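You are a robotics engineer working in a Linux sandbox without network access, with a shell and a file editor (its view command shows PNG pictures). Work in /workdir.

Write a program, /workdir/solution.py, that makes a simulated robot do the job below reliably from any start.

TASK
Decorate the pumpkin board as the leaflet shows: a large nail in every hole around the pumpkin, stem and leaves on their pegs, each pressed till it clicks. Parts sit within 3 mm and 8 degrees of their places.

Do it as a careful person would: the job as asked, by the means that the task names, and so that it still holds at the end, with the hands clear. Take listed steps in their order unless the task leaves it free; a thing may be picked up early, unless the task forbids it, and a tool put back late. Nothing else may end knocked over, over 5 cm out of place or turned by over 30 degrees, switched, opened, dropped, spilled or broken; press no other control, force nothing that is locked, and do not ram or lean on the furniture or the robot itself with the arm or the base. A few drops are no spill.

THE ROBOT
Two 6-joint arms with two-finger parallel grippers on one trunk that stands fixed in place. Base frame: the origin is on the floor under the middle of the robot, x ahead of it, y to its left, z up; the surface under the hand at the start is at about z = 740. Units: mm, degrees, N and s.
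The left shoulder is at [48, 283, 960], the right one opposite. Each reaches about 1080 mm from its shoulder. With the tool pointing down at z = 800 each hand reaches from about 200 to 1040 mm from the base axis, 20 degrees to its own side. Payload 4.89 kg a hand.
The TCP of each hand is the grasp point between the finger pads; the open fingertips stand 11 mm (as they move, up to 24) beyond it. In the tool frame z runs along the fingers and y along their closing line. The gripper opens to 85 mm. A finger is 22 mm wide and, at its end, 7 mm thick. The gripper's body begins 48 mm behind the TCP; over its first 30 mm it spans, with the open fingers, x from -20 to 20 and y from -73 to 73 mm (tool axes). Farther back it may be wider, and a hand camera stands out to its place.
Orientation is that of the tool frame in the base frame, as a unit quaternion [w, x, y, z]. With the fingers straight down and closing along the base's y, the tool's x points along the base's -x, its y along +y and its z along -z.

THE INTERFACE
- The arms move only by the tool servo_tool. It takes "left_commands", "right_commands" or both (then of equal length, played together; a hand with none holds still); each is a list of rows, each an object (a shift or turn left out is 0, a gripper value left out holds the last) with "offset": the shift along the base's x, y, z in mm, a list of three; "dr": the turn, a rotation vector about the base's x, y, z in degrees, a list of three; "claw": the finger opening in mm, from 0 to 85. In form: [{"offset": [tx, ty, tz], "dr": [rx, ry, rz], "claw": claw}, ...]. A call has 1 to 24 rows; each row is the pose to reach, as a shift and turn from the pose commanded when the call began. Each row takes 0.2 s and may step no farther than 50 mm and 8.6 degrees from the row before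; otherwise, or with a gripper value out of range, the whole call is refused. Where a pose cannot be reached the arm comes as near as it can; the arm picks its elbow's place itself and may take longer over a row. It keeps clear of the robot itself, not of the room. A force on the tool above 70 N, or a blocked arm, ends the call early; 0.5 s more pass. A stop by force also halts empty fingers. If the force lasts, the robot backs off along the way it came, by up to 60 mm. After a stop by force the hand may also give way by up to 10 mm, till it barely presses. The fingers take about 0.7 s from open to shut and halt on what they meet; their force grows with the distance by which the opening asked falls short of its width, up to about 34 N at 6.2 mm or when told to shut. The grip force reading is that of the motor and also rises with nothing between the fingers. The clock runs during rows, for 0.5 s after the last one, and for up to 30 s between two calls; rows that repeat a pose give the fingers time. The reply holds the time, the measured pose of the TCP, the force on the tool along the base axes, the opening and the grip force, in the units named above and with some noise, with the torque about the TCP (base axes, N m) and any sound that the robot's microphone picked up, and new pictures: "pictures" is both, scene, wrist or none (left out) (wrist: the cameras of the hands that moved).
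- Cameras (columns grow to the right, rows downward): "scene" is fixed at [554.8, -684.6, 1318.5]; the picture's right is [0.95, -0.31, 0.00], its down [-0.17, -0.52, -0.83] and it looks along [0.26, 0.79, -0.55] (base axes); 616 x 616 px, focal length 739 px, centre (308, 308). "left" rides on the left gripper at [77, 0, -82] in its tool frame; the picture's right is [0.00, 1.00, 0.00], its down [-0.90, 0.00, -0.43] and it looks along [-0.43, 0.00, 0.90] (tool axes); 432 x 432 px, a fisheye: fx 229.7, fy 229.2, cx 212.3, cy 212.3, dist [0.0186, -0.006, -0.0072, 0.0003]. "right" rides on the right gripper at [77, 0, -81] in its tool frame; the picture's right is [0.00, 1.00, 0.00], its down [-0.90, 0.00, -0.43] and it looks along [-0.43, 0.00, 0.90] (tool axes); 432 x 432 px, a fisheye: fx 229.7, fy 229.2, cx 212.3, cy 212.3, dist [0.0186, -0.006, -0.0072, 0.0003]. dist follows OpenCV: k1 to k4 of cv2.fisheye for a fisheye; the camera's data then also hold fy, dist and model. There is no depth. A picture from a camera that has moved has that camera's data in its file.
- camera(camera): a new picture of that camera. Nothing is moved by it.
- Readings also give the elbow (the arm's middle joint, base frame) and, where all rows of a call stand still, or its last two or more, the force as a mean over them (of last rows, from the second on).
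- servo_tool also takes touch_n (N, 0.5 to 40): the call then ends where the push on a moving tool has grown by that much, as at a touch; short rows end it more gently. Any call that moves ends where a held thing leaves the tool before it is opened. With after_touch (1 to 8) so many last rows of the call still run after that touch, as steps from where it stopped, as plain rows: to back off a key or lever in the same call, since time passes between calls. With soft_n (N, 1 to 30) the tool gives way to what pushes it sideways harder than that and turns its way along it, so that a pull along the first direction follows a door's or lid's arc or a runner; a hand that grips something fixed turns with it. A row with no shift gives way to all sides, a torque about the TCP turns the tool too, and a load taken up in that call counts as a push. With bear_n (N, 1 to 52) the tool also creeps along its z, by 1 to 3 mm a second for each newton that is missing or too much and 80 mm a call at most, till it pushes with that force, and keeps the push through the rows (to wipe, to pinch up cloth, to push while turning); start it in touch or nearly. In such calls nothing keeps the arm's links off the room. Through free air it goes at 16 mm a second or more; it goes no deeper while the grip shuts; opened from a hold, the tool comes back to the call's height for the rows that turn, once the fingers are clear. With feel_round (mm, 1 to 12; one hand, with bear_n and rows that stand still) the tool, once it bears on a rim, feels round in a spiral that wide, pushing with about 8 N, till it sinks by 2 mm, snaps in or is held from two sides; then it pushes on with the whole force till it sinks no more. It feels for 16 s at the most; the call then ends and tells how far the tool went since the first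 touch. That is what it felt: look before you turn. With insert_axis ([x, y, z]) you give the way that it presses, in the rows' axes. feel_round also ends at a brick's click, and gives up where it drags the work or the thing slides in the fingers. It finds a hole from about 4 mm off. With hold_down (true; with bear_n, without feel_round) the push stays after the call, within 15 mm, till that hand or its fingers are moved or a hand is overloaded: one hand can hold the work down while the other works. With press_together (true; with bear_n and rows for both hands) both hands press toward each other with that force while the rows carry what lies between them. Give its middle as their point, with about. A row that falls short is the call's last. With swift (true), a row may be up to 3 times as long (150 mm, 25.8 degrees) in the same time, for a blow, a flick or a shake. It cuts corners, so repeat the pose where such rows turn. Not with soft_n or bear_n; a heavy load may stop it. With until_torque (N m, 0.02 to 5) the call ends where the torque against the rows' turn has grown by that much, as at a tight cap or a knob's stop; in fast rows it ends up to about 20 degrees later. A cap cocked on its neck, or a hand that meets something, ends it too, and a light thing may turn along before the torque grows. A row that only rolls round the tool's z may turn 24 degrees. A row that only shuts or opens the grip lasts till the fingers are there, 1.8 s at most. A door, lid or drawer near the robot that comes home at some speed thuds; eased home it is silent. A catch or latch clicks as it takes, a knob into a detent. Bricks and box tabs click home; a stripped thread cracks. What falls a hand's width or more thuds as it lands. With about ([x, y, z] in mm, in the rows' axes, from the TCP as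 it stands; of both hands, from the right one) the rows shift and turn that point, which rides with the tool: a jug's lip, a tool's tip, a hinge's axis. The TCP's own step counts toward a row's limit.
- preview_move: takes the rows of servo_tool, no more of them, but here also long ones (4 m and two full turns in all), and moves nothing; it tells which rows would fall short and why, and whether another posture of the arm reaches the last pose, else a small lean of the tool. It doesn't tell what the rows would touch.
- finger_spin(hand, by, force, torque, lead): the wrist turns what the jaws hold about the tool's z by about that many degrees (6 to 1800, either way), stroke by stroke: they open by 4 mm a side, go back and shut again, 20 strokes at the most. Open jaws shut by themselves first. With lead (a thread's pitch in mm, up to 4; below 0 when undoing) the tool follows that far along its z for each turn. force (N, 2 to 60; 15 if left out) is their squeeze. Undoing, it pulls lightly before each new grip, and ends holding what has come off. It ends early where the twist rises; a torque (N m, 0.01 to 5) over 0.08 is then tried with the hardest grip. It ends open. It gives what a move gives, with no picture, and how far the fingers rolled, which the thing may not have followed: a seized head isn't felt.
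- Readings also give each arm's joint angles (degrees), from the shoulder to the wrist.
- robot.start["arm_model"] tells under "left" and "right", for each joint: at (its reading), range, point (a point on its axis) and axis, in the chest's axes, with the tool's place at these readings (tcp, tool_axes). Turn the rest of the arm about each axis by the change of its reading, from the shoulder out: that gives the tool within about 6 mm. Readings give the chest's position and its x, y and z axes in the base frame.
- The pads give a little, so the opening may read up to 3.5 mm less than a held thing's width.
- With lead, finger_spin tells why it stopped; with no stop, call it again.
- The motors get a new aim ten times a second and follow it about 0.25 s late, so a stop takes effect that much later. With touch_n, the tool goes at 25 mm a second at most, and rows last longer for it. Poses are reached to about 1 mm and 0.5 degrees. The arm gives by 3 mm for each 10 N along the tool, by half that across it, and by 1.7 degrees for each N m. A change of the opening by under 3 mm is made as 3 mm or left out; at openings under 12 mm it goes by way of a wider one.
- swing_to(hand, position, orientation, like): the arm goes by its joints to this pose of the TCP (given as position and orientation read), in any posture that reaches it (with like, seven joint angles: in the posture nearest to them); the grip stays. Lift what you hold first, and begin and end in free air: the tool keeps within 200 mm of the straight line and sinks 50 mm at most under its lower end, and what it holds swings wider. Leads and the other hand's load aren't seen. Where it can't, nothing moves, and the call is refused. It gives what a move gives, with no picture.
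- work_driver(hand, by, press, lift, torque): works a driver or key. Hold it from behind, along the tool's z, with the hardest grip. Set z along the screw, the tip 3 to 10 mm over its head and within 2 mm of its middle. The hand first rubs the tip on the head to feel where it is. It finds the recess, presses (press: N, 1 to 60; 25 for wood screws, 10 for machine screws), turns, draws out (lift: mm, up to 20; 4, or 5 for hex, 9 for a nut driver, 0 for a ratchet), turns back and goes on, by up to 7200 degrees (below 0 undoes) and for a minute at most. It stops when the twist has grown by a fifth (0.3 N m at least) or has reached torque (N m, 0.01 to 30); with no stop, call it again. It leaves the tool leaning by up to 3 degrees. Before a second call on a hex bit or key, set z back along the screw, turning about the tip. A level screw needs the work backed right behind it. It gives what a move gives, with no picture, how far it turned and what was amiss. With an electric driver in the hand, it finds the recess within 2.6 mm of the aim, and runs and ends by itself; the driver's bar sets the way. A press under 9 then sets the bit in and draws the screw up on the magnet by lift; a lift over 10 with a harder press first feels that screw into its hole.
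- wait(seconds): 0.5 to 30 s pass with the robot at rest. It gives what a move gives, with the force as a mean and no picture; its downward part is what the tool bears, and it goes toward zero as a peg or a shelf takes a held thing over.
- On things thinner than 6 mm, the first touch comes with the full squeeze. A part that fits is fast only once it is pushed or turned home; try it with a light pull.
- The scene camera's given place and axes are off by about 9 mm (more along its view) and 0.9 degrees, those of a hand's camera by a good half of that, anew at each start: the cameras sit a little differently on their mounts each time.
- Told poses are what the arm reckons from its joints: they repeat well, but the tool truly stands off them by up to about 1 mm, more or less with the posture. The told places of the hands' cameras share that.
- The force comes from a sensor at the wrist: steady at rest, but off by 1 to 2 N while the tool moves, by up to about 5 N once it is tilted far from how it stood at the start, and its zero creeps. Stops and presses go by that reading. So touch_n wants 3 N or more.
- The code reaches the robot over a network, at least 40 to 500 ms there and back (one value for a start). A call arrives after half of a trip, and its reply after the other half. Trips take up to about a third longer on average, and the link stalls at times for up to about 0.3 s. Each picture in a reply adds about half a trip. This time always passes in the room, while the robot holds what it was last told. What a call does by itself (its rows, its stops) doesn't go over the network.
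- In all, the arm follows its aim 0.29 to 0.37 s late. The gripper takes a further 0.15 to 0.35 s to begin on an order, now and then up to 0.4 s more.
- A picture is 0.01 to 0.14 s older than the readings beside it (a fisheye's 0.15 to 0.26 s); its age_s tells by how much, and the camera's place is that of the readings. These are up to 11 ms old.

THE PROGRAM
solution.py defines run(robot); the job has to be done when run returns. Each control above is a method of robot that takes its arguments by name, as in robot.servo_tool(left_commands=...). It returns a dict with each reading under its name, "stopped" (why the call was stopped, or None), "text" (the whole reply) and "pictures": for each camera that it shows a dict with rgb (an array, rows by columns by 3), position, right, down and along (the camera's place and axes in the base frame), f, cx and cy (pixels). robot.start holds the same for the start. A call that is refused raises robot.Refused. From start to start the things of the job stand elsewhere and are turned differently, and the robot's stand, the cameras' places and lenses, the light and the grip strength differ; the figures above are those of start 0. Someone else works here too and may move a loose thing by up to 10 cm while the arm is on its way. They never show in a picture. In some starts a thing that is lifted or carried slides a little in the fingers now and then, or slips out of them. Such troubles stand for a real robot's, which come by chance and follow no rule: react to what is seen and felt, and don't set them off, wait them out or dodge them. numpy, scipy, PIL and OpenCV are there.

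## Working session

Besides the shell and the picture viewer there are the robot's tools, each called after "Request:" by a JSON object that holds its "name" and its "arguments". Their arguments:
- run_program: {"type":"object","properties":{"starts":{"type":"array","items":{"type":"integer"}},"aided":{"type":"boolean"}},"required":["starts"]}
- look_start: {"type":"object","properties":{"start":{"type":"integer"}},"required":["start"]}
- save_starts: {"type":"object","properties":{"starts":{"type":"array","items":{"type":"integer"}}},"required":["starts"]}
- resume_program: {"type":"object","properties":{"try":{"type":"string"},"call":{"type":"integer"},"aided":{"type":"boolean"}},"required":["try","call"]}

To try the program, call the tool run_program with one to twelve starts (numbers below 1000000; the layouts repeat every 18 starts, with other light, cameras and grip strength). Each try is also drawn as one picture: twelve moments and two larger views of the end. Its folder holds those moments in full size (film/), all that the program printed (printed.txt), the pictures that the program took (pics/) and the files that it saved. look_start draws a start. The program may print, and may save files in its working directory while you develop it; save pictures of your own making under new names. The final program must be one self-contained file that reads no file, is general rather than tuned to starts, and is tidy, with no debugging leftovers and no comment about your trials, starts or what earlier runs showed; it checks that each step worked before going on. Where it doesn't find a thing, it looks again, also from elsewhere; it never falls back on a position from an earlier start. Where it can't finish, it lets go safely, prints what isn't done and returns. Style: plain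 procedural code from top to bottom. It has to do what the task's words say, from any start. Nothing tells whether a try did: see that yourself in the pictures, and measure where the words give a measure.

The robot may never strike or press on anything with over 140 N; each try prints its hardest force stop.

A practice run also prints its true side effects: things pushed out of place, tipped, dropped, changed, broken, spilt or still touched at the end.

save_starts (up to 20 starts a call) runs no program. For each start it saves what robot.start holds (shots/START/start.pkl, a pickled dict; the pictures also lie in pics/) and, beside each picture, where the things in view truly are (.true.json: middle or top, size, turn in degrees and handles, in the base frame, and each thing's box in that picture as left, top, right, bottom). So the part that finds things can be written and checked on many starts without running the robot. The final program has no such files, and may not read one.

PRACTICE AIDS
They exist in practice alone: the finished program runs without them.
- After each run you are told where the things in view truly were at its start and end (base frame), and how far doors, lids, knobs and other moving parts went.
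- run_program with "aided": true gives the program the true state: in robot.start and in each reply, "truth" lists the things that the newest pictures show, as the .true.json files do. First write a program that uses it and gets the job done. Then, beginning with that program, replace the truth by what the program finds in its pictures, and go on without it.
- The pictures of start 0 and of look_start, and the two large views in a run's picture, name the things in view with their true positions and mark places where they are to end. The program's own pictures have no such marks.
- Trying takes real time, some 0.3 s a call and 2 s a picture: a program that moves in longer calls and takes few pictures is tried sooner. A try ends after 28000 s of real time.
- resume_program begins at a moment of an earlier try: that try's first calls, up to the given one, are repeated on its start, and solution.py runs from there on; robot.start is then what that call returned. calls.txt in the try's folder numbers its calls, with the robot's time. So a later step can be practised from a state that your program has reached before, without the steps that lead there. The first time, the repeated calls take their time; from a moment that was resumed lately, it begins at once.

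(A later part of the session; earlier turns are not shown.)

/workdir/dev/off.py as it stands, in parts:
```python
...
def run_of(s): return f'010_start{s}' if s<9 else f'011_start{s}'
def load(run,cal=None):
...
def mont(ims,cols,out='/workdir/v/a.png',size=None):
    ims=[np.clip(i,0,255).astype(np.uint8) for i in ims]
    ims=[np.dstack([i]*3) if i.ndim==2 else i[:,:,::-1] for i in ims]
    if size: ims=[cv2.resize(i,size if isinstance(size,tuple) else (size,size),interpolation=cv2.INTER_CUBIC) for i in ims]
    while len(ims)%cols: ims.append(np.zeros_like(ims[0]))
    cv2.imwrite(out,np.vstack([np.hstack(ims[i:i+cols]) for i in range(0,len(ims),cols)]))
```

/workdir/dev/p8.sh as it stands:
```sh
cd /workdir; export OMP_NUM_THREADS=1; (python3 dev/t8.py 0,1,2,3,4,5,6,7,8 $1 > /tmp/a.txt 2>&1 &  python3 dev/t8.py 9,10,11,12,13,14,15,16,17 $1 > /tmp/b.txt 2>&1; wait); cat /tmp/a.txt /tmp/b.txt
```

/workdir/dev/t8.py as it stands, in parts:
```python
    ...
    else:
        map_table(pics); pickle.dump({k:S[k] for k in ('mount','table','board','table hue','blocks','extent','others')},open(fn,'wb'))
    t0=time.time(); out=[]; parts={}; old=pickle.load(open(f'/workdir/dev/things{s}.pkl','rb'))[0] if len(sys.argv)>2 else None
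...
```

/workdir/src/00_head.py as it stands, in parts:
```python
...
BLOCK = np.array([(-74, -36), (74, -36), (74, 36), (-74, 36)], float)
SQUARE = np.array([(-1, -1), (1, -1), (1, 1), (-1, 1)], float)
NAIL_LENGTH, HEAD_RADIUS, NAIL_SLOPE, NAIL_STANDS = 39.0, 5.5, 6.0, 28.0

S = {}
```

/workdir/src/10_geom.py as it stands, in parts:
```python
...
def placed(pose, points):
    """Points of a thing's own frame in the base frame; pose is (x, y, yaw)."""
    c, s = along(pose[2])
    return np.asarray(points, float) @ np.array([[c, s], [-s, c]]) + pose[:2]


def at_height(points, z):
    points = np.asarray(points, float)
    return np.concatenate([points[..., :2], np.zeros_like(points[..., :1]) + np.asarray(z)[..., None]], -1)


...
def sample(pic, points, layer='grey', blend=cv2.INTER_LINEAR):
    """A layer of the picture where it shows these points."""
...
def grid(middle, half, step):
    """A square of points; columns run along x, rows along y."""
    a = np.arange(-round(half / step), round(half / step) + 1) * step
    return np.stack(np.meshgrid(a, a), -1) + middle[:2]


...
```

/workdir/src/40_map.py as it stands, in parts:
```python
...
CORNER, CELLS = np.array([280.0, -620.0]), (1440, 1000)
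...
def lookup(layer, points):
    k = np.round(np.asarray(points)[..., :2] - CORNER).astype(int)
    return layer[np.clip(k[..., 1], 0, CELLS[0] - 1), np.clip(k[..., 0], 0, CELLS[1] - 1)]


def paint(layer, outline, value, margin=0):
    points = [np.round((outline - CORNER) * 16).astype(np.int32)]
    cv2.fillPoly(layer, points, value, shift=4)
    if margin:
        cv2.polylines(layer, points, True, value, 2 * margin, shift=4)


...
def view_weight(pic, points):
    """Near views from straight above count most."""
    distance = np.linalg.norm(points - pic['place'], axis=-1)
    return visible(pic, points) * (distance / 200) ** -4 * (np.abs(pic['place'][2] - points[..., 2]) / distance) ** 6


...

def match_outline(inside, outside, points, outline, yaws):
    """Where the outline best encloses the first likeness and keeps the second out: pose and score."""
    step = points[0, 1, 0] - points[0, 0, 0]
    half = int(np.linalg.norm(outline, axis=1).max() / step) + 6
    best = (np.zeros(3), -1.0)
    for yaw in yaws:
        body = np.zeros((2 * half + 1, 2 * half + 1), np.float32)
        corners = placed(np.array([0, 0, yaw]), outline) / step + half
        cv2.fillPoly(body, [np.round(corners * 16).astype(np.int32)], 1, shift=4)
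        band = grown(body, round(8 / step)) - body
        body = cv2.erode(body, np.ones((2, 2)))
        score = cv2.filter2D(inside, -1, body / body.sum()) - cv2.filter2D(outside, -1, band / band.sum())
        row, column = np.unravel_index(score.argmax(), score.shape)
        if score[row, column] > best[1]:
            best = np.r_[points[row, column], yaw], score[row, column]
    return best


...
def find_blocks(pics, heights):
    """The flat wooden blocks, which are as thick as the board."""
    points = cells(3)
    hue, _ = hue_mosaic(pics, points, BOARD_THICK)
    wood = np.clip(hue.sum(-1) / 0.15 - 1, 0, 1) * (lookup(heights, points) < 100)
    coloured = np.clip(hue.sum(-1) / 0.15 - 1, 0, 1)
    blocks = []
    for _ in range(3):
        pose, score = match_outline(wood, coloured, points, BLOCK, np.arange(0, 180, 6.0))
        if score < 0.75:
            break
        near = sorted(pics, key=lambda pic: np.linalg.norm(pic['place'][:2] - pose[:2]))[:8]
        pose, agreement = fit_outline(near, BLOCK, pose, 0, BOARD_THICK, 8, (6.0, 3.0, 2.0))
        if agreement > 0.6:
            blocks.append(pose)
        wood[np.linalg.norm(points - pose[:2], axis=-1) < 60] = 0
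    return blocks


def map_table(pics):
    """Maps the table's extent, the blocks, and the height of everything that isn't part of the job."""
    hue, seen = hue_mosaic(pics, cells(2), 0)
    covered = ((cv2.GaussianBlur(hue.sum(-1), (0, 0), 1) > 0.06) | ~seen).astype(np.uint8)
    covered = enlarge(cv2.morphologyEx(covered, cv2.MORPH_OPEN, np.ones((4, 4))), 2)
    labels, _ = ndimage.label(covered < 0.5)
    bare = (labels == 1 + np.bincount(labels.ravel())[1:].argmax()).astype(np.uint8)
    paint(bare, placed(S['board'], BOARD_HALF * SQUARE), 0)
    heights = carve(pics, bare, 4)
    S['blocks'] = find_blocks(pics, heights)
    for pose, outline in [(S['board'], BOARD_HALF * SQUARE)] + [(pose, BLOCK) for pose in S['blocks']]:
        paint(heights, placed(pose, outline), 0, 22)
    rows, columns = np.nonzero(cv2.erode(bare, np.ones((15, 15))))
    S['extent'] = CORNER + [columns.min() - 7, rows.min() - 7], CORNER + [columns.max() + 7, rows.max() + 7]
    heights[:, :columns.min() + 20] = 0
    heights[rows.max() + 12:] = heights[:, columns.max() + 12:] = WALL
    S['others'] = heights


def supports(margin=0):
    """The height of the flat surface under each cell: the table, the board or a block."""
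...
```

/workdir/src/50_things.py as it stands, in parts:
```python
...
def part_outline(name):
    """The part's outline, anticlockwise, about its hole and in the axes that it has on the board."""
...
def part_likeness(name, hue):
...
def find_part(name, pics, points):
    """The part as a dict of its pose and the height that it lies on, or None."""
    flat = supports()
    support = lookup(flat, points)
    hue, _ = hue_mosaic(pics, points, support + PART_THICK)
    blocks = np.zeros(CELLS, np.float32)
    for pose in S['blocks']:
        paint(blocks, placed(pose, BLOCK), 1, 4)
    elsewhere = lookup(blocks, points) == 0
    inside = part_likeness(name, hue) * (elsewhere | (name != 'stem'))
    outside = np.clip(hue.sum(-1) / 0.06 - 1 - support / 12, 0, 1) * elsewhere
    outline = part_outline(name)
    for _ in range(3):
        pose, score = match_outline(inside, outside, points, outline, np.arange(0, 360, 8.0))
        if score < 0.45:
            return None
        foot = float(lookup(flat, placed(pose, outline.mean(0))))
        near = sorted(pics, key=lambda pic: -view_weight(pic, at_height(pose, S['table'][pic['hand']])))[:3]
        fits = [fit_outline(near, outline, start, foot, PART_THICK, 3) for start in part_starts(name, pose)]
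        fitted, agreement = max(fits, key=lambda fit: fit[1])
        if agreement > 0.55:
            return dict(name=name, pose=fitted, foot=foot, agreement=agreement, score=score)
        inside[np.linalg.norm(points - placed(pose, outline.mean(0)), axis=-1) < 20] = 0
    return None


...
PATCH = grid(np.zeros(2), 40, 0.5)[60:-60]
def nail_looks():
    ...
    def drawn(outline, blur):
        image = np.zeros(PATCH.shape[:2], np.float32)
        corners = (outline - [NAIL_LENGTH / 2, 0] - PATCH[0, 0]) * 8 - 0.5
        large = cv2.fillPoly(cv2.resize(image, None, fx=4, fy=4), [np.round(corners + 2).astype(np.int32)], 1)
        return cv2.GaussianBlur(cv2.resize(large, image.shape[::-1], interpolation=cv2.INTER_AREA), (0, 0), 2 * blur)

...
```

```bash
cd /workdir; python3 - <<'E'
s=open('src/40_map.py').read()
s=s.replace("""    for _ in range(3):
        pose, score = match_outline(wood, coloured, points, BLOCK, np.arange(0, 180, 6.0))
        if score < 0.75:""","""    for _ in range(4):
        pose, score = match_outline(wood, coloured, points, BLOCK, np.arange(0, 180, 6.0))
        if score < 0.45:""")
s=s.replace("if agreement > 0.6:\n            blocks","if agreement > 0.5:\n            blocks")
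s=s.replace("def match_outline(inside, outside, points, outline, yaws):\n    \"\"\"Where the outline best encloses the first likeness and keeps the second out: pose and score.\"\"\"","def match_outline(likeness, allowed, points, outline, yaws):\n    \"\"\"Where the outline best encloses the likeness, within the allowed cells: pose and score.\"\"\"\n    inside, outside = (likeness * allowed).astype(np.float32), likeness.astype(np.float32)")
s=s.replace("""    wood = np.clip(hue.sum(-1) / 0.15 - 1, 0, 1) * (lookup(heights, points) < 100)
    coloured = np.clip(hue.sum(-1) / 0.15 - 1, 0, 1)
""","""    wood, allowed = np.clip(hue.sum(-1) / 0.1 - 1.2, 0, 1), lookup(heights, points) < 130
""").replace("match_outline(wood, coloured, points","match_outline(wood, allowed, points").replace("        wood[np.linalg.norm(points - pose[:2], axis=-1) < 60] = 0","        allowed &= np.linalg.norm(points - pose[:2], axis=-1) > 60")
s=s.replace("    S['others'] = heights\n","""    S['others'] = heights
    S['foreign'] = cv2.morphologyEx((heights > 0).astype(np.uint8), cv2.MORPH_OPEN,
                                    cv2.getStructuringElement(cv2.MORPH_ELLIPSE, (55, 55)))
""")
open('src/40_map.py','w').write(s)
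s=open('src/50_things.py').read()
a=s.index("    blocks = np.zeros(CELLS, np.float32)\n"); b=s.index("    outline = part_outline(name)\n    for _ in range(3)")
s=s[:a]+"""    blocks = np.zeros(CELLS, np.float32)
    for pose in S['blocks']:
        paint(blocks, placed(pose, BLOCK), 1, 4)
    likeness = part_likeness(name, hue) * ((lookup(blocks, points) == 0) | (name != 'stem'))
    allowed = lookup(S['foreign'], points) == 0
"""+s[b:]
s=s.replace("match_outline(inside, outside, points","match_outline(likeness, allowed, points").replace("        inside[np.linalg.norm(points - placed(pose, outline.mean(0)), axis=-1) < 20] = 0","        allowed &= np.linalg.norm(points - placed(pose, outline.mean(0)), axis=-1) > 20").replace("agreement > 0.55","agreement > 0.45")
s=s.replace("corners = (outline - [NAIL_LENGTH / 2, 0] - PATCH[0, 0]) * 8 - 0.5","corners = (outline - [HEAD_BACK, 0] - PATCH[0, 0]) * 8 - 0.5")
open('src/50_things.py','w').write(s)
s=open('src/00_head.py').read()
s=s.replace("NAIL_LENGTH, HEAD_RADIUS, NAIL_SLOPE, NAIL_STANDS = 39.0, 5.5, 6.0, 28.0","NAIL_LENGTH, HEAD_BACK, HEAD_RADIUS, NAIL_SLOPE, NAIL_STANDS = 39.0, 19.0, 5.5, 6.0, 28.0")
open('src/00_head.py','w').write(s)
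s=open('dev/t8.py').read()
s=s.replace("'extent','others')","'extent','others','foreign')")
open('dev/t8.py','w').write(s)
E
rm dev/map*.pkl; bash dev/p8.sh | cut -c1-250
cat > dev/t13.py <<'E'
exec(open('/workdir/dev/off.py').read())
ims=[]
for s in (1,4,9,10,13,15):
    pics,things=load(run_of(s)); S.update(pickle.load(open(f'/workdir/dev/map{s}.pkl','rb')))
    parts,N,St=pickle.load(open(f'/workdir/dev/things{s}.pkl','rb'))
    for n,p in parts.items():
        if not p: continue
        o=part_outline(n); near=sorted(pics,key=lambda pic:-view_weight(pic,at_height(p['pose'],740.)))[0]
        c=o.mean(0); G=grid(c,40,0.3); im=sample(near,at_height(placed(p['pose'],G),S['table'][near['hand']]+12),'rgb',cv2.INTER_CUBIC).clip(0,255).astype(np.uint8)
        for q in (o,4.2*SQUARE): cv2.polylines(im,[np.round((q-G[0,0])/0.3).astype(np.int32)],True,(255,0,0),1)
        ims.append(im)
mont(ims,6)
E
python3 dev/t13.py
```

```text
0 2 s 0.94/0.70 y 0.96/0.82 g 0.87/0.77 | 16 low [0.3  0.44 0.44] doubt [0.72 0.93] err [ 0.03 -0.22] [0.7  0.42] [1.42 0.86] other [(0.44, 732, 132), (0.41, 814, 248), (0.39, 779, 249)] missed [] st [] 7s 25s
1 2 s 0.85/0.67 d3 y1 y 0.93/0.86 g 0.94/0.92 | 16 low [0.62 0.63 0.63] doubt [0.58 0.58] err [-0.02 -0.  ] [0.75 0.55] [1.33 0.99] other [(0.44, 750, 80), (0.42, 740, -20), (0.4, 816, -153)] missed [] st [] 7s 25s
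2 2 s 0.91/0.66 d4 y-1 y 0.95/0.72 g 0.95/0.77 | 16 low [0.39 0.66 0.67] doubt [0.62 0.88] err [ 0.53 -0.22] [0.82 0.69] [1.93 1.14] other [(0.45, 937, 57), (0.43, 550, -158), (0.34, 1007, -190)] missed [] st [] 7s 25s
3 2 s 0.89/0.62 d3 y-0 y 0.94/0.82 g 0.91/0.75 d2 y1 | 16 low [0.33 0.63 0.63] doubt [0.63 0.75] err [0.34 0.09] [0.61 0.76] [1.35 1.66] other [(0.38, 760, -241), (0.31, 794, 5), (0.28, 761, -225)] missed [] st [] 6s 24s
4 2 s 0.79/0.47 y 0.94/0.83 g 0.91/0.79 | 16 low [0.55 0.62 0.64] doubt [0.6  0.62] err [0.19 0.13] [0.65 0.98] [1.34 1.66] other [(0.45, 1006, -214), (0.41, 857, 120), (0.39, 904, 123)] missed [] st [] 7s 25s
5 2 s 0.88/0.65 d4 y0 y 0.95/0.93 g 0.85/0.75 d1 y1 | 16 low [0.42 0.61 0.61] doubt [0.61 0.67] err [ 0.11 -0.07] [0.52 0.89] [1.05 1.79] other [(0.38, 748, 123), (0.37, 850, 121), (0.25, 810, 198)] missed [] st [] 7s 22s
6 2 s 0.92/0.74 d4 y0 y 0.95/0.86 d2 y-0 g 0.82/0.83 d2 y1 | 16 low [0.44 0.49 0.62] doubt [0.56 0.61] err [0.29 0.16] [0.45 0.31] [1.19 0.63] other [(0.58, 1006, -132), (0.45, 834, 189), (0.38, 706, 295)] missed [] st [] 7s 25s
7 2 s 0.86/0.63 y 0.95/0.85 g 0.93/0.88 | 15 low [0.48 0.51 0.58] doubt [0.62 0.62] err [ 0.3  -0.02] [0.71 0.52] [1.56 1.11] other [(0.33, 815, -161), (0.31, 682, -129), (0.29, 835, 205)] missed [] st [] 7s 22s
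8 2 s 0.90/0.73 d4 y-0 y 0.95/0.66 g 0.90/0.60 d4 y2 | 16 low [0.47 0.54 0.58] doubt [0.58 0.73] err [ 0.   -0.17] [0.54 0.54] [1.25 1.16] other [(0.42, 958, -90), (0.3, 820, -161), (0.29, 836, 170)] missed [] st [] 7s 25s
9 2 s 0.78/0.63 y 0.95/0.88 g 0.77/0.73 | 15 low [0.34 0.35 0.6 ] doubt [0.74 0.93] err [0.12 0.13] [0.79 0.81] [1.92 1.48] other [(0.58, 561, 28), (0.48, 733, 132), (0.45, 881, 135)] missed [] st [] 8s 28s
10 2 s 0.85/0.66 y 0.93/0.91 g 0.90/0.63 | 16 low [0.56 0.57 0.59] doubt [0.66 0.69] err [0.32 0.13] [0.62 0.58] [1.24 1.33] other [(0.46, 917, 152), (0.43, 733, 134), (0.4, 880, 136)] missed [] st [] 9s 27s
11 2 s 0.87/0.62 y 0.96/0.95 g 0.93/0.91 | 15 low [0.2  0.43 0.47] doubt [0.64 0.69] err [ 0.08 -0.14] [0.63 0.62] [1.18 1.06] other [(0.46, 733, 133), (0.45, 834, 138), (0.44, 881, 130)] missed [[824.0, -236.0, 743.0]] st [] 9s 24s
12 2 s 0.84/0.62 y 0.96/0.89 g 0.86/0.77 | 14 low [0.4  0.42 0.53] doubt [0.74 0.99] err [0.05 0.11] [0.83 0.43] [2.14 0.85] other [(0.72, 612, 19), (0.46, 917, 153), (0.45, 733, 135)] missed [[720.0, 248.0, 767.0]] st [([720.3, 248.1], 0.81)] 8s 28s
13 2 s 0.88/0.68 y 0.95/0.96 g 0.86/0.89 | 16 low [0.25 0.45 0.48] doubt [0.71 0.77] err [-0.06 -0.13] [0.75 0.6 ] [2.17 1.52] other [(0.46, 917, 153), (0.43, 881, 131), (0.43, 835, 137)] missed [] st [] 8s 27s
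14 2 s 0.85/0.75 d5 y-1 y 0.97/0.91 d1 y-1 g 0.96/0.72 d1 y1 | 16 low [0.43 0.43 0.53] doubt [0.67 0.73] err [-0.28 -0.  ] [0.96 0.83] [1.67 1.44] other [(0.42, 918, 153), (0.41, 883, 131), (0.36, 813, -163)] missed [] st [] 8s 27s
15 2 s 0.91/0.76 y 0.96/0.87 g 0.90/0.85 | 15 low [0.23 0.41 0.5 ] doubt [0.69 0.72] err [0.18 0.29] [0.87 0.73] [2.48 1.67] other [(0.42, 717, 119), (0.39, 703, 242), (0.39, 866, 127)] missed [[772.0, 205.0, 766.0]] st [([772.8, 204.4], 0.79)] 8s 24
16 2 s 0.78/0.72 d4 y-0 y 0.86/0.93 g 0.82/0.67 | 15 low [0.48 0.57 0.62] doubt [0.69 0.71] err [ 0.09 -0.2 ] [0.52 0.52] [1.03 1.1 ] other [(0.39, 881, 228), (0.37, 834, 233), (0.37, 962, 169)] missed [[968.0, 172.0, 743.0]] st [] 8s 27s
17 2 s 0.91/0.68 y 0.96/0.91 g 0.89/0.95 | 15 low [0.55 0.62 0.63] doubt [0.58 0.61] err [ 0.2 -0.1] [0.68 0.49] [1.34 1.1 ] other [(0.45, 882, 130), (0.45, 733, 136), (0.44, 821, -287)] missed [] st [] 8s 27s
```

View /workdir/v/a.png

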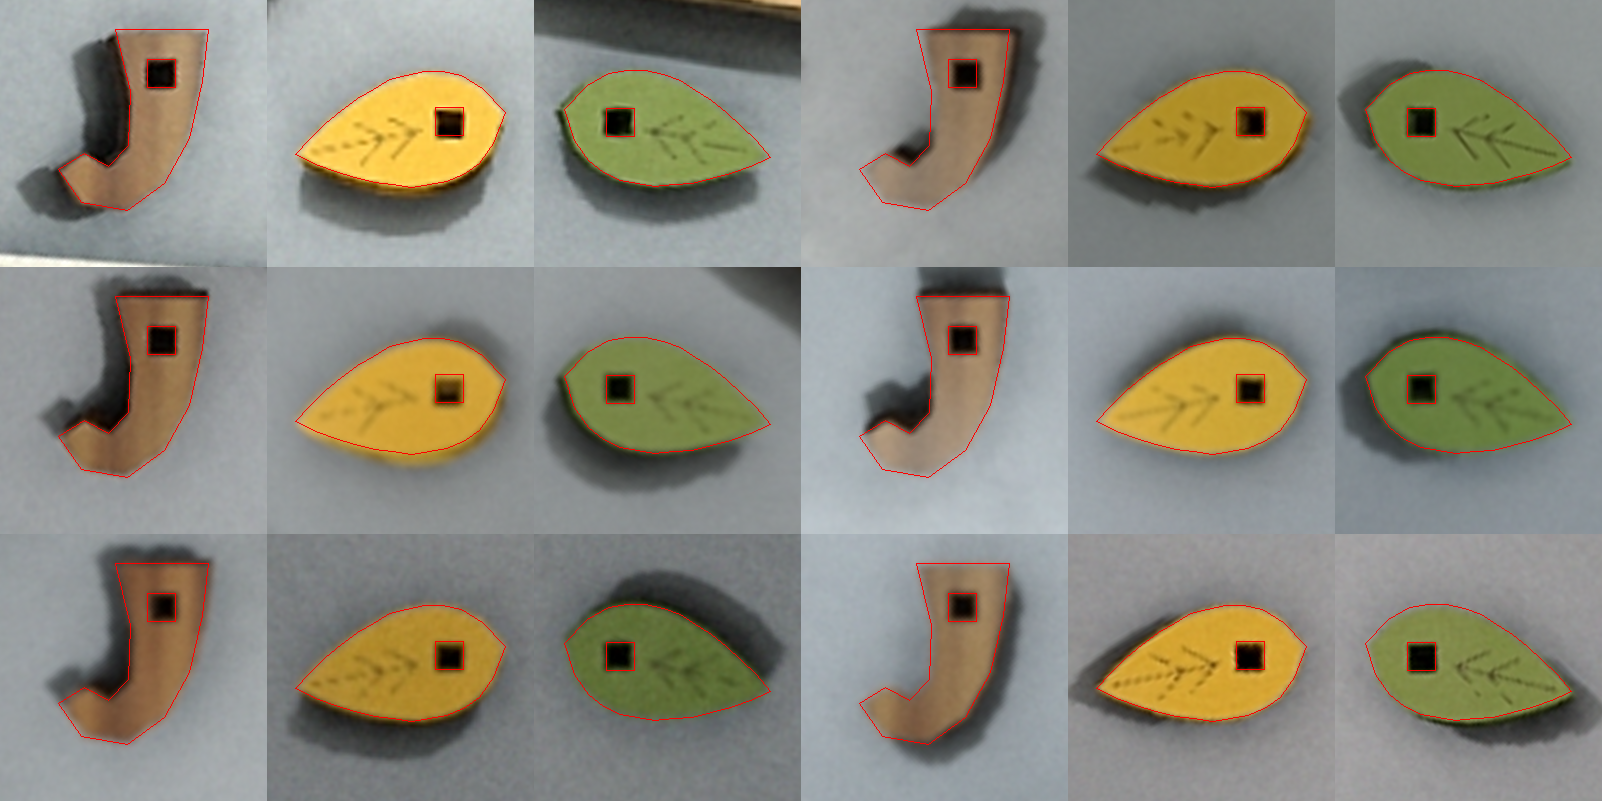

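```bash
cd /workdir; ls -la . src dev runs | head -100; wc -l src/*.py; cat src/00_head.py src/10_geom.py
```

```text
.:
total 44
drwxr-xr-x  9 agent agent 4096 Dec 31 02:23 .
drwxr-xr-x 22 root  root  4096 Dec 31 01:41 ..
drwxr-xr-x  2 agent agent 4096 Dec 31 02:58 dev
drwxr-xr-x  2 agent agent 4096 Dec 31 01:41 pics
drwxr-xr-x 28 agent agent 4096 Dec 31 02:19 runs
drwxr-xr-x 20 agent agent 4096 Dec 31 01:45 shots
-rw-r--r--  1 agent agent 6327 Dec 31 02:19 solution.py
drwxr-xr-x  2 agent agent 4096 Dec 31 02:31 src
drwxr-xr-x  3 agent agent 4096 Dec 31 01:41 start0
drwxr-xr-x  2 agent agent 4096 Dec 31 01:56 v

dev:
total 142788
drwxr-xr-x 2 agent agent    4096 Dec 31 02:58 .
drwxr-xr-x 9 agent agent    4096 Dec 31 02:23 ..
-rw-r--r-- 1 agent agent    4968 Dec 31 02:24 cal.pkl
-rw-r--r-- 1 agent agent    1626 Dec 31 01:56 cal1.py
-rw-r--r-- 1 agent agent    1773 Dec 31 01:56 cal2.py
-rw-r--r-- 1 agent agent     673 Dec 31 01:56 cal7.pkl
-rw-r--r-- 1 agent agent     719 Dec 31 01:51 e1.py
-rw-r--r-- 1 agent agent    1630 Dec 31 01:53 e2.py
-rw-r--r-- 1 agent agent    1641 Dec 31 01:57 e3.py
-rw-r--r-- 1 agent agent     771 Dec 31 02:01 e4.py
-rw-r--r-- 1 agent agent    1002 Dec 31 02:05 e5.py
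-rw-r--r-- 1 agent agent    1570 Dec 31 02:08 e6.py
-rw-r--r-- 1 agent agent    1018 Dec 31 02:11 e7.py
-rw-r--r-- 1 agent agent    1269 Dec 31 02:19 e8.py
-rw-r--r-- 1 agent agent    2474 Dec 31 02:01 kin.py
-rw-r--r-- 1 agent agent    2584 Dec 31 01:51 lib.py
-rw-r--r-- 1 agent agent 7200978 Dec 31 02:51 map0.pkl
-rw-r--r-- 1 agent agent 7200978 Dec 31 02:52 map1.pkl
-rw-r--r-- 1 agent agent 7200978 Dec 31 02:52 map10.pkl
-rw-r--r-- 1 agent agent 7200978 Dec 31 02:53 map11.pkl
-rw-r--r-- 1 agent agent 7200978 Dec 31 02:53 map12.pkl
-rw-r--r-- 1 agent agent 7200978 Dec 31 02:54 map13.pkl
-rw-r--r-- 1 agent agent 7200978 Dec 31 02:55 map14.pkl
-rw-r--r-- 1 agent agent 7200978 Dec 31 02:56 map15.pkl
-rw-r--r-- 1 agent agent 7200978 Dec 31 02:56 map16.pkl
-rw-r--r-- 1 agent agent 7200978 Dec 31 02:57 map17.pkl
-rw-r--r-- 1 agent agent 7200978 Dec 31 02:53 map2.pkl
-rw-r--r-- 1 agent agent 7200978 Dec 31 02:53 map3.pkl
-rw-r--r-- 1 agent agent 7200978 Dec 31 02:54 map4.pkl
-rw-r--r-- 1 agent agent 7200978 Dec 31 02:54 map5.pkl
-rw-r--r-- 1 agent agent 7200978 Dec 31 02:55 map6.pkl
-rw-r--r-- 1 agent agent 7200978 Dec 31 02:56 map7.pkl
-rw-r--r-- 1 agent agent 7200978 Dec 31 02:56 map8.pkl
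-rw-r--r-- 1 agent agent 7200978 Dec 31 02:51 map9.pkl
-rwxr-xr-x 1 agent agent      61 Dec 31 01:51 mk.sh
-rw-r--r-- 1 agent agent     882 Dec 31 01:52 mont.py
-rw-r--r-- 1 agent agent   14568 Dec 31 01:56 obs.pkl
-rw-r--r-- 1 agent agent    1478 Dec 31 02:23 off.py
-rw-r--r-- 1 agent agent     199 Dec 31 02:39 p8.sh
-rw-r--r-- 1 agent agent 8217729 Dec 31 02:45 patcha.pkl
-rw-r--r-- 1 agent agent 7987867 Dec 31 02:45 patchb.pkl
-rw-r--r-- 1 agent agent    1196 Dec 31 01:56 rect1.py
-rw-r--r-- 1 agent agent    2258 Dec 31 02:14 t.py
-rw-r--r-- 1 agent agent     693 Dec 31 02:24 t1.py
-rw-r--r-- 1 agent agent    1300 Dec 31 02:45 t10.py
-rw-r--r-- 1 agent agent     730 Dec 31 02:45 t11.py
-rw-r--r-- 1 agent agent     779 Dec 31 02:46 t12.py
-rw-r--r-- 1 agent agent     714 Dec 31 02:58 t13.py
-rw-r--r-- 1 agent agent     752 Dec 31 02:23 t2.py
-rw-r--r-- 1 agent agent    1286 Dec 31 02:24 t3.py
-rw-r--r-- 1 agent agent     705 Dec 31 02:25 t4.py
-rw-r--r-- 1 agent agent     743 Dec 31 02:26 t5.py
-rw-r--r-- 1 agent agent    1673 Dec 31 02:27 t6.py
-rw-r--r-- 1 agent agent     727 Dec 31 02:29 t7.py
-rw-r--r-- 1 agent agent    2243 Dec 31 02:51 t8.py
-rw-r--r-- 1 agent agent     832 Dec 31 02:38 t9.py
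-rw-r--r-- 1 agent agent    6088 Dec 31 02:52 things0.pkl
-rw-r--r-- 1 agent agent    7732 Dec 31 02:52 things1.pkl
-rw-r--r-- 1 agent agent    6636 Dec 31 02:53 things10.pkl
-rw-r--r-- 1 agent agent    6773 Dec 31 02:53 things11.pkl
-rw-r--r-- 1 agent agent    7828 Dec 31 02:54 things12.pkl
-rw-r--r-- 1 agent agent    7458 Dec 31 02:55 things13.pkl
-rw-r--r-- 1 agent agent    6636 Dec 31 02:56 things14.pkl
-rw-r--r-- 1 agent agent    6869 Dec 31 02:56 things15.pkl
-rw-r--r-- 1 agent agent    6088 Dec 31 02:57 things16.pkl
-rw-r--r-- 1 agent agent    7321 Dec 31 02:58 things17.pkl
-rw-r--r-- 1 agent agent    6773 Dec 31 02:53 things2.pkl
-rw-r--r-- 1 agent agent    6773 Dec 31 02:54 things3.pkl
-rw-r--r-- 1 agent agent    7458 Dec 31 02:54 things4.pkl
-rw-r--r-- 1 agent agent    6225 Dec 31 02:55 things5.pkl
-rw-r--r-- 1 agent agent    7321 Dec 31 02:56 things6.pkl
-rw-r--r-- 1 agent agent    7458 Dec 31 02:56 things7.pkl
-rw-r--r-- 1 agent agent    6773 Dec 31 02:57 things8.pkl
-rw-r--r-- 1 agent agent    7047 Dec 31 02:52 things9.pkl
-rw-r--r-- 1 agent agent    1932 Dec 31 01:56 vis.py

runs:
total 112
drwxr-xr-x 28 agent agent 4096 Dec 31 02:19 .
drwxr-xr-x  9 agent agent 4096 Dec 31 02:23 ..
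drwxr-xr-x  3 agent agent 4096 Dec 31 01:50 002_start7
drwxr-xr-x  4 agent agent 4096 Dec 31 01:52 003_start7
drwxr-xr-x  4 agent agent 4096 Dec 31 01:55 004_start7
drwxr-xr-x  4 agent agent 4096 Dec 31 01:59 005_start7
drwxr-xr-x  4 agent agent 4096 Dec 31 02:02 006_start7
   41 src/00_head.py
  129 src/10_geom.py
  150 src/30_board.py
  187 src/40_map.py
  257 src/50_things.py
  764 total
"""Decorates the pumpkin board: stem, leaves, the right eight nails, then the left eight.

Units are mm, degrees and N. A hand's attitude is (yaw, tilt): yaw about the vertical, tilt about
the fingers' closing line, positive where the hand's camera goes up.
"""
import cv2
import numpy as np
from scipy import ndimage
from scipy.optimize import least_squares, minimize
from scipy.spatial.transform import Rotation

HANDS = ('right', 'left')
SIDE = {'right': -1, 'left': 1}
UP = np.array([0.0, 0.0, 1.0])

# The kit, in the board's frame: origin in the board's middle, the stem toward +y.
BOARD_HALF, BOARD_THICK = 125.0, 18.0
HOLES = np.array([
    (26.75, 53.2), (58.44, 44.05), (83.4, 20.77), (96.23, -10.18), (91.62, -43.75), (75.33, -73.31),
    (45.78, -88.27), (13.99, -94.16), (-19.61, -93.68), (-51.39, -91.79), (-79.91, -73.62),
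    (-96.27, -43.92), (-97.33, -10.3), (-82.4, 20.4), (-60.0, 45.38), (-27.31, 54.77)])
PUMPKIN_MIDDLE = np.array([0.0, -20.0])
PUMPKIN_RADII = np.array([
    102.2, 102.0, 101.6, 100.4, 98.3, 96.0, 93.9, 92.9, 88.4, 85.3, 82.0, 82.8, 81.8, 78.4, 74.8,
    73.7, 74.9, 78.7, 83.0, 84.5, 86.6, 90.0, 93.2, 94.7, 95.7, 95.9, 96.9, 98.4, 100.7, 103.0,
    104.8, 105.7, 105.1, 104.8, 103.9, 103.2, 101.8, 99.7, 97.9, 95.5, 89.3, 89.7, 86.4, 82.1, 83.8,
    83.6, 81.5, 83.8, 87.3, 88.2, 88.3, 90.0, 94.8, 97.2, 98.3, 98.6, 99.4, 100.3, 100.9, 101.3])

PART_THICK, PEG_TALL, PEG_HALF = 12.0, 9.0, 4.0
PEGS = {'stem': np.array([-0.5, 73.4]), 'yellow leaf': np.array([-53.4, 82.3]), 'green leaf': np.array([39.6, 85.4])}
STEM_CORNERS = np.array([
    (-14.3, 60.2), (13.5, 60.2), (11.8, 76), (7.8, 93), (0.5, 106.5), (-10.8, 114.5), (-24.5, 112.3),
    (-31.3, 102.4), (-23.5, 97.5), (-16.5, 101.3), (-10.3, 95.2), (-9.7, 79)])
LEAF_ENDS = {'yellow leaf': np.array([(-36.7, 79.5), (-99.5, 92.2)]), 'green leaf': np.array([(22.8, 81.4), (84.8, 96.0)])}
LEAF_HALF_WIDTHS = np.array([0, 8.5, 13.4, 15.8, 16.9, 16.8, 16.4, 14.5, 12.8, 10.2, 7.3, 4.0, 0])
BLOCK = np.array([(-74, -36), (74, -36), (74, 36), (-74, 36)], float)
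SQUARE = np.array([(-1, -1), (1, -1), (1, 1), (-1, 1)], float)
NAIL_LENGTH, HEAD_BACK, HEAD_RADIUS, NAIL_SLOPE, NAIL_STANDS = 39.0, 19.0, 5.5, 6.0, 28.0

S = {}


# ---------------------------------------------------------------- geometry and cameras

def turn(vector):
    return Rotation.from_rotvec(np.asarray(vector, float), degrees=True).as_matrix()


def attitude(yaw, tilt):
    return turn([0, 0, yaw]) @ turn([0, tilt, 0]) @ np.diag([-1.0, 1.0, -1.0])


def wrap(angle):
    return (angle + 180) % 360 - 180


def along(heading):
    a = np.radians(heading)
    return np.stack([np.cos(a), np.sin(a)], -1)


def heading_of(vector):
    return np.degrees(np.arctan2(vector[1], vector[0]))


def placed(pose, points):
    """Points of a thing's own frame in the base frame; pose is (x, y, yaw)."""
    c, s = along(pose[2])
    return np.asarray(points, float) @ np.array([[c, s], [-s, c]]) + pose[:2]


def at_height(points, z):
    points = np.asarray(points, float)
    return np.concatenate([points[..., :2], np.zeros_like(points[..., :1]) + np.asarray(z)[..., None]], -1)


def normals_of(outline):
    tangent = np.roll(outline, -1, 0) - np.roll(outline, 1, 0)
    return np.c_[tangent[:, 1], -tangent[:, 0]] / np.linalg.norm(tangent, axis=1)[:, None]


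def camera_of(pic, mount=None):
    """The camera's place and axes, corrected for how it truly sits on its mount."""
    mount = S['mount'][pic['hand']] if mount is None else mount
    key = tuple(mount)
    if pic.get('key') != key:
        pic['key'] = key
        pic['camera'] = pic['place'] + pic['axes'] @ mount[:3], pic['axes'] @ turn(mount[3:])
    return pic['camera']


def stretch(pic, angle):
    k, a = pic['dist'], angle * angle
    return 1 + a * (k[0] + a * (k[1] + a * (k[2] + a * k[3])))


def project(pic, points, mount=None):
    place, axes = camera_of(pic, mount)
    q = (np.asarray(points, float) - place) @ axes
    r = np.hypot(q[..., 0], q[..., 1]) + 1e-9
    angle = np.minimum(np.arctan2(r, q[..., 2]), 1.45)
    s = angle * stretch(pic, angle) / r
    return np.stack([pic['cx'] + pic['f'] * s * q[..., 0], pic['cy'] + pic['fy'] * s * q[..., 1]], -1)


def sample(pic, points, layer='grey', blend=cv2.INTER_LINEAR):
    """A layer of the picture where it shows these points."""
    uv = project(pic, points).astype(np.float32)
    shape = uv.shape[:-1]
    flat = uv.reshape(-1, 2)
    padded = np.concatenate([flat, np.zeros((-len(flat) % 512, 2), np.float32)]).reshape(-1, 512, 2)
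    out = cv2.remap(pic[layer], padded, None, blend)
    return out.reshape(-1, *out.shape[2:])[:len(flat)].reshape(shape + out.shape[2:])


def visible(pic, points):
    return sample(pic, points, 'clear', cv2.INTER_NEAREST) > 0


def grid(middle, half, step):
    """A square of points; columns run along x, rows along y."""
    a = np.arange(-round(half / step), round(half / step) + 1) * step
    return np.stack(np.meshgrid(a, a), -1) + middle[:2]


def fingertip(opening):
    return np.sqrt(57.5 ** 2 - (opening / 2 - 5.5) ** 2) - 33.0


def finger_boxes(opening):
    """The fingers and their links as boxes (x0, x1, y0, y1, z0, z1) in the tool frame."""
    y, tip = opening / 2, fingertip(opening)
    boxes = [(-11, 11, y, y + 7, tip - 20, tip), (-12, 12, y, y + 13, tip - 36, tip - 20),
             (-19, 19, y, y + 16, tip - 54, tip - 36), (-14, 14, y + 10, y + 32, -95, tip - 42)]
    return boxes + [(x0, x1, -y1, -y0, z0, z1) for x0, x1, y0, y1, z0, z1 in boxes]


def corners_of(box):
    return np.array([(x, y, z) for x in box[:2] for y in box[2:4] for z in box[4:]], float)


def prepare(raw, hand, position, axes, opening):
    """A picture with its layers, and with the fingers and the lens's rim masked."""
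    rgb = np.asarray(raw['rgb'], np.float32)
    u, _, vt = np.linalg.svd(np.array([raw['right'], raw['down'], raw['along']], float).T)
    logs = np.log(cv2.GaussianBlur(rgb, (0, 0), 0.8) + 8)
    pic = dict(hand=hand, place=np.array(raw['position'], float), axes=u @ vt, rgb=rgb, grey=rgb.mean(2),
               warm=1.5 * rgb[..., 0] - 0.5 * rgb[..., 2], hue=logs[..., :2] - logs[..., 1:],
               tool=(position, axes), opening=opening,
               **{k: raw[k] for k in ('f', 'fy', 'cx', 'cy', 'dist')})
    mask_fingers(pic)
    return pic


def mask_fingers(pic):
    position, axes = pic['tool']
    rows, columns = np.indices(pic['grey'].shape)
    hidden = (np.hypot(columns - pic['cx'], rows - pic['cy']) > 1.08 * pic['f']).astype(np.uint8)
    hidden[[0, -1]] = hidden[:, [0, -1]] = 1
    y = pic['opening'] / 2
    shapes = [corners_of(box) for box in finger_boxes(pic['opening'])]
    shapes.append(corners_of((-25, 25, -75, 75, -90, -66)))
    for side in (-1, 1):
        shapes.append(np.r_[corners_of((-19, 19, side * 5, side * 20, -80, -72)),
                            corners_of((-19, 19, side * y, side * (y + 16), -40, -30))])
    for shape in shapes:
        hull = cv2.convexHull(np.round(project(pic, shape @ axes.T + position)).astype(np.int32))
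        cv2.fillConvexPoly(hidden, hull, 1)
    pic['clear'] = 1 - cv2.dilate(hidden, np.ones((7, 7), np.uint8))
```

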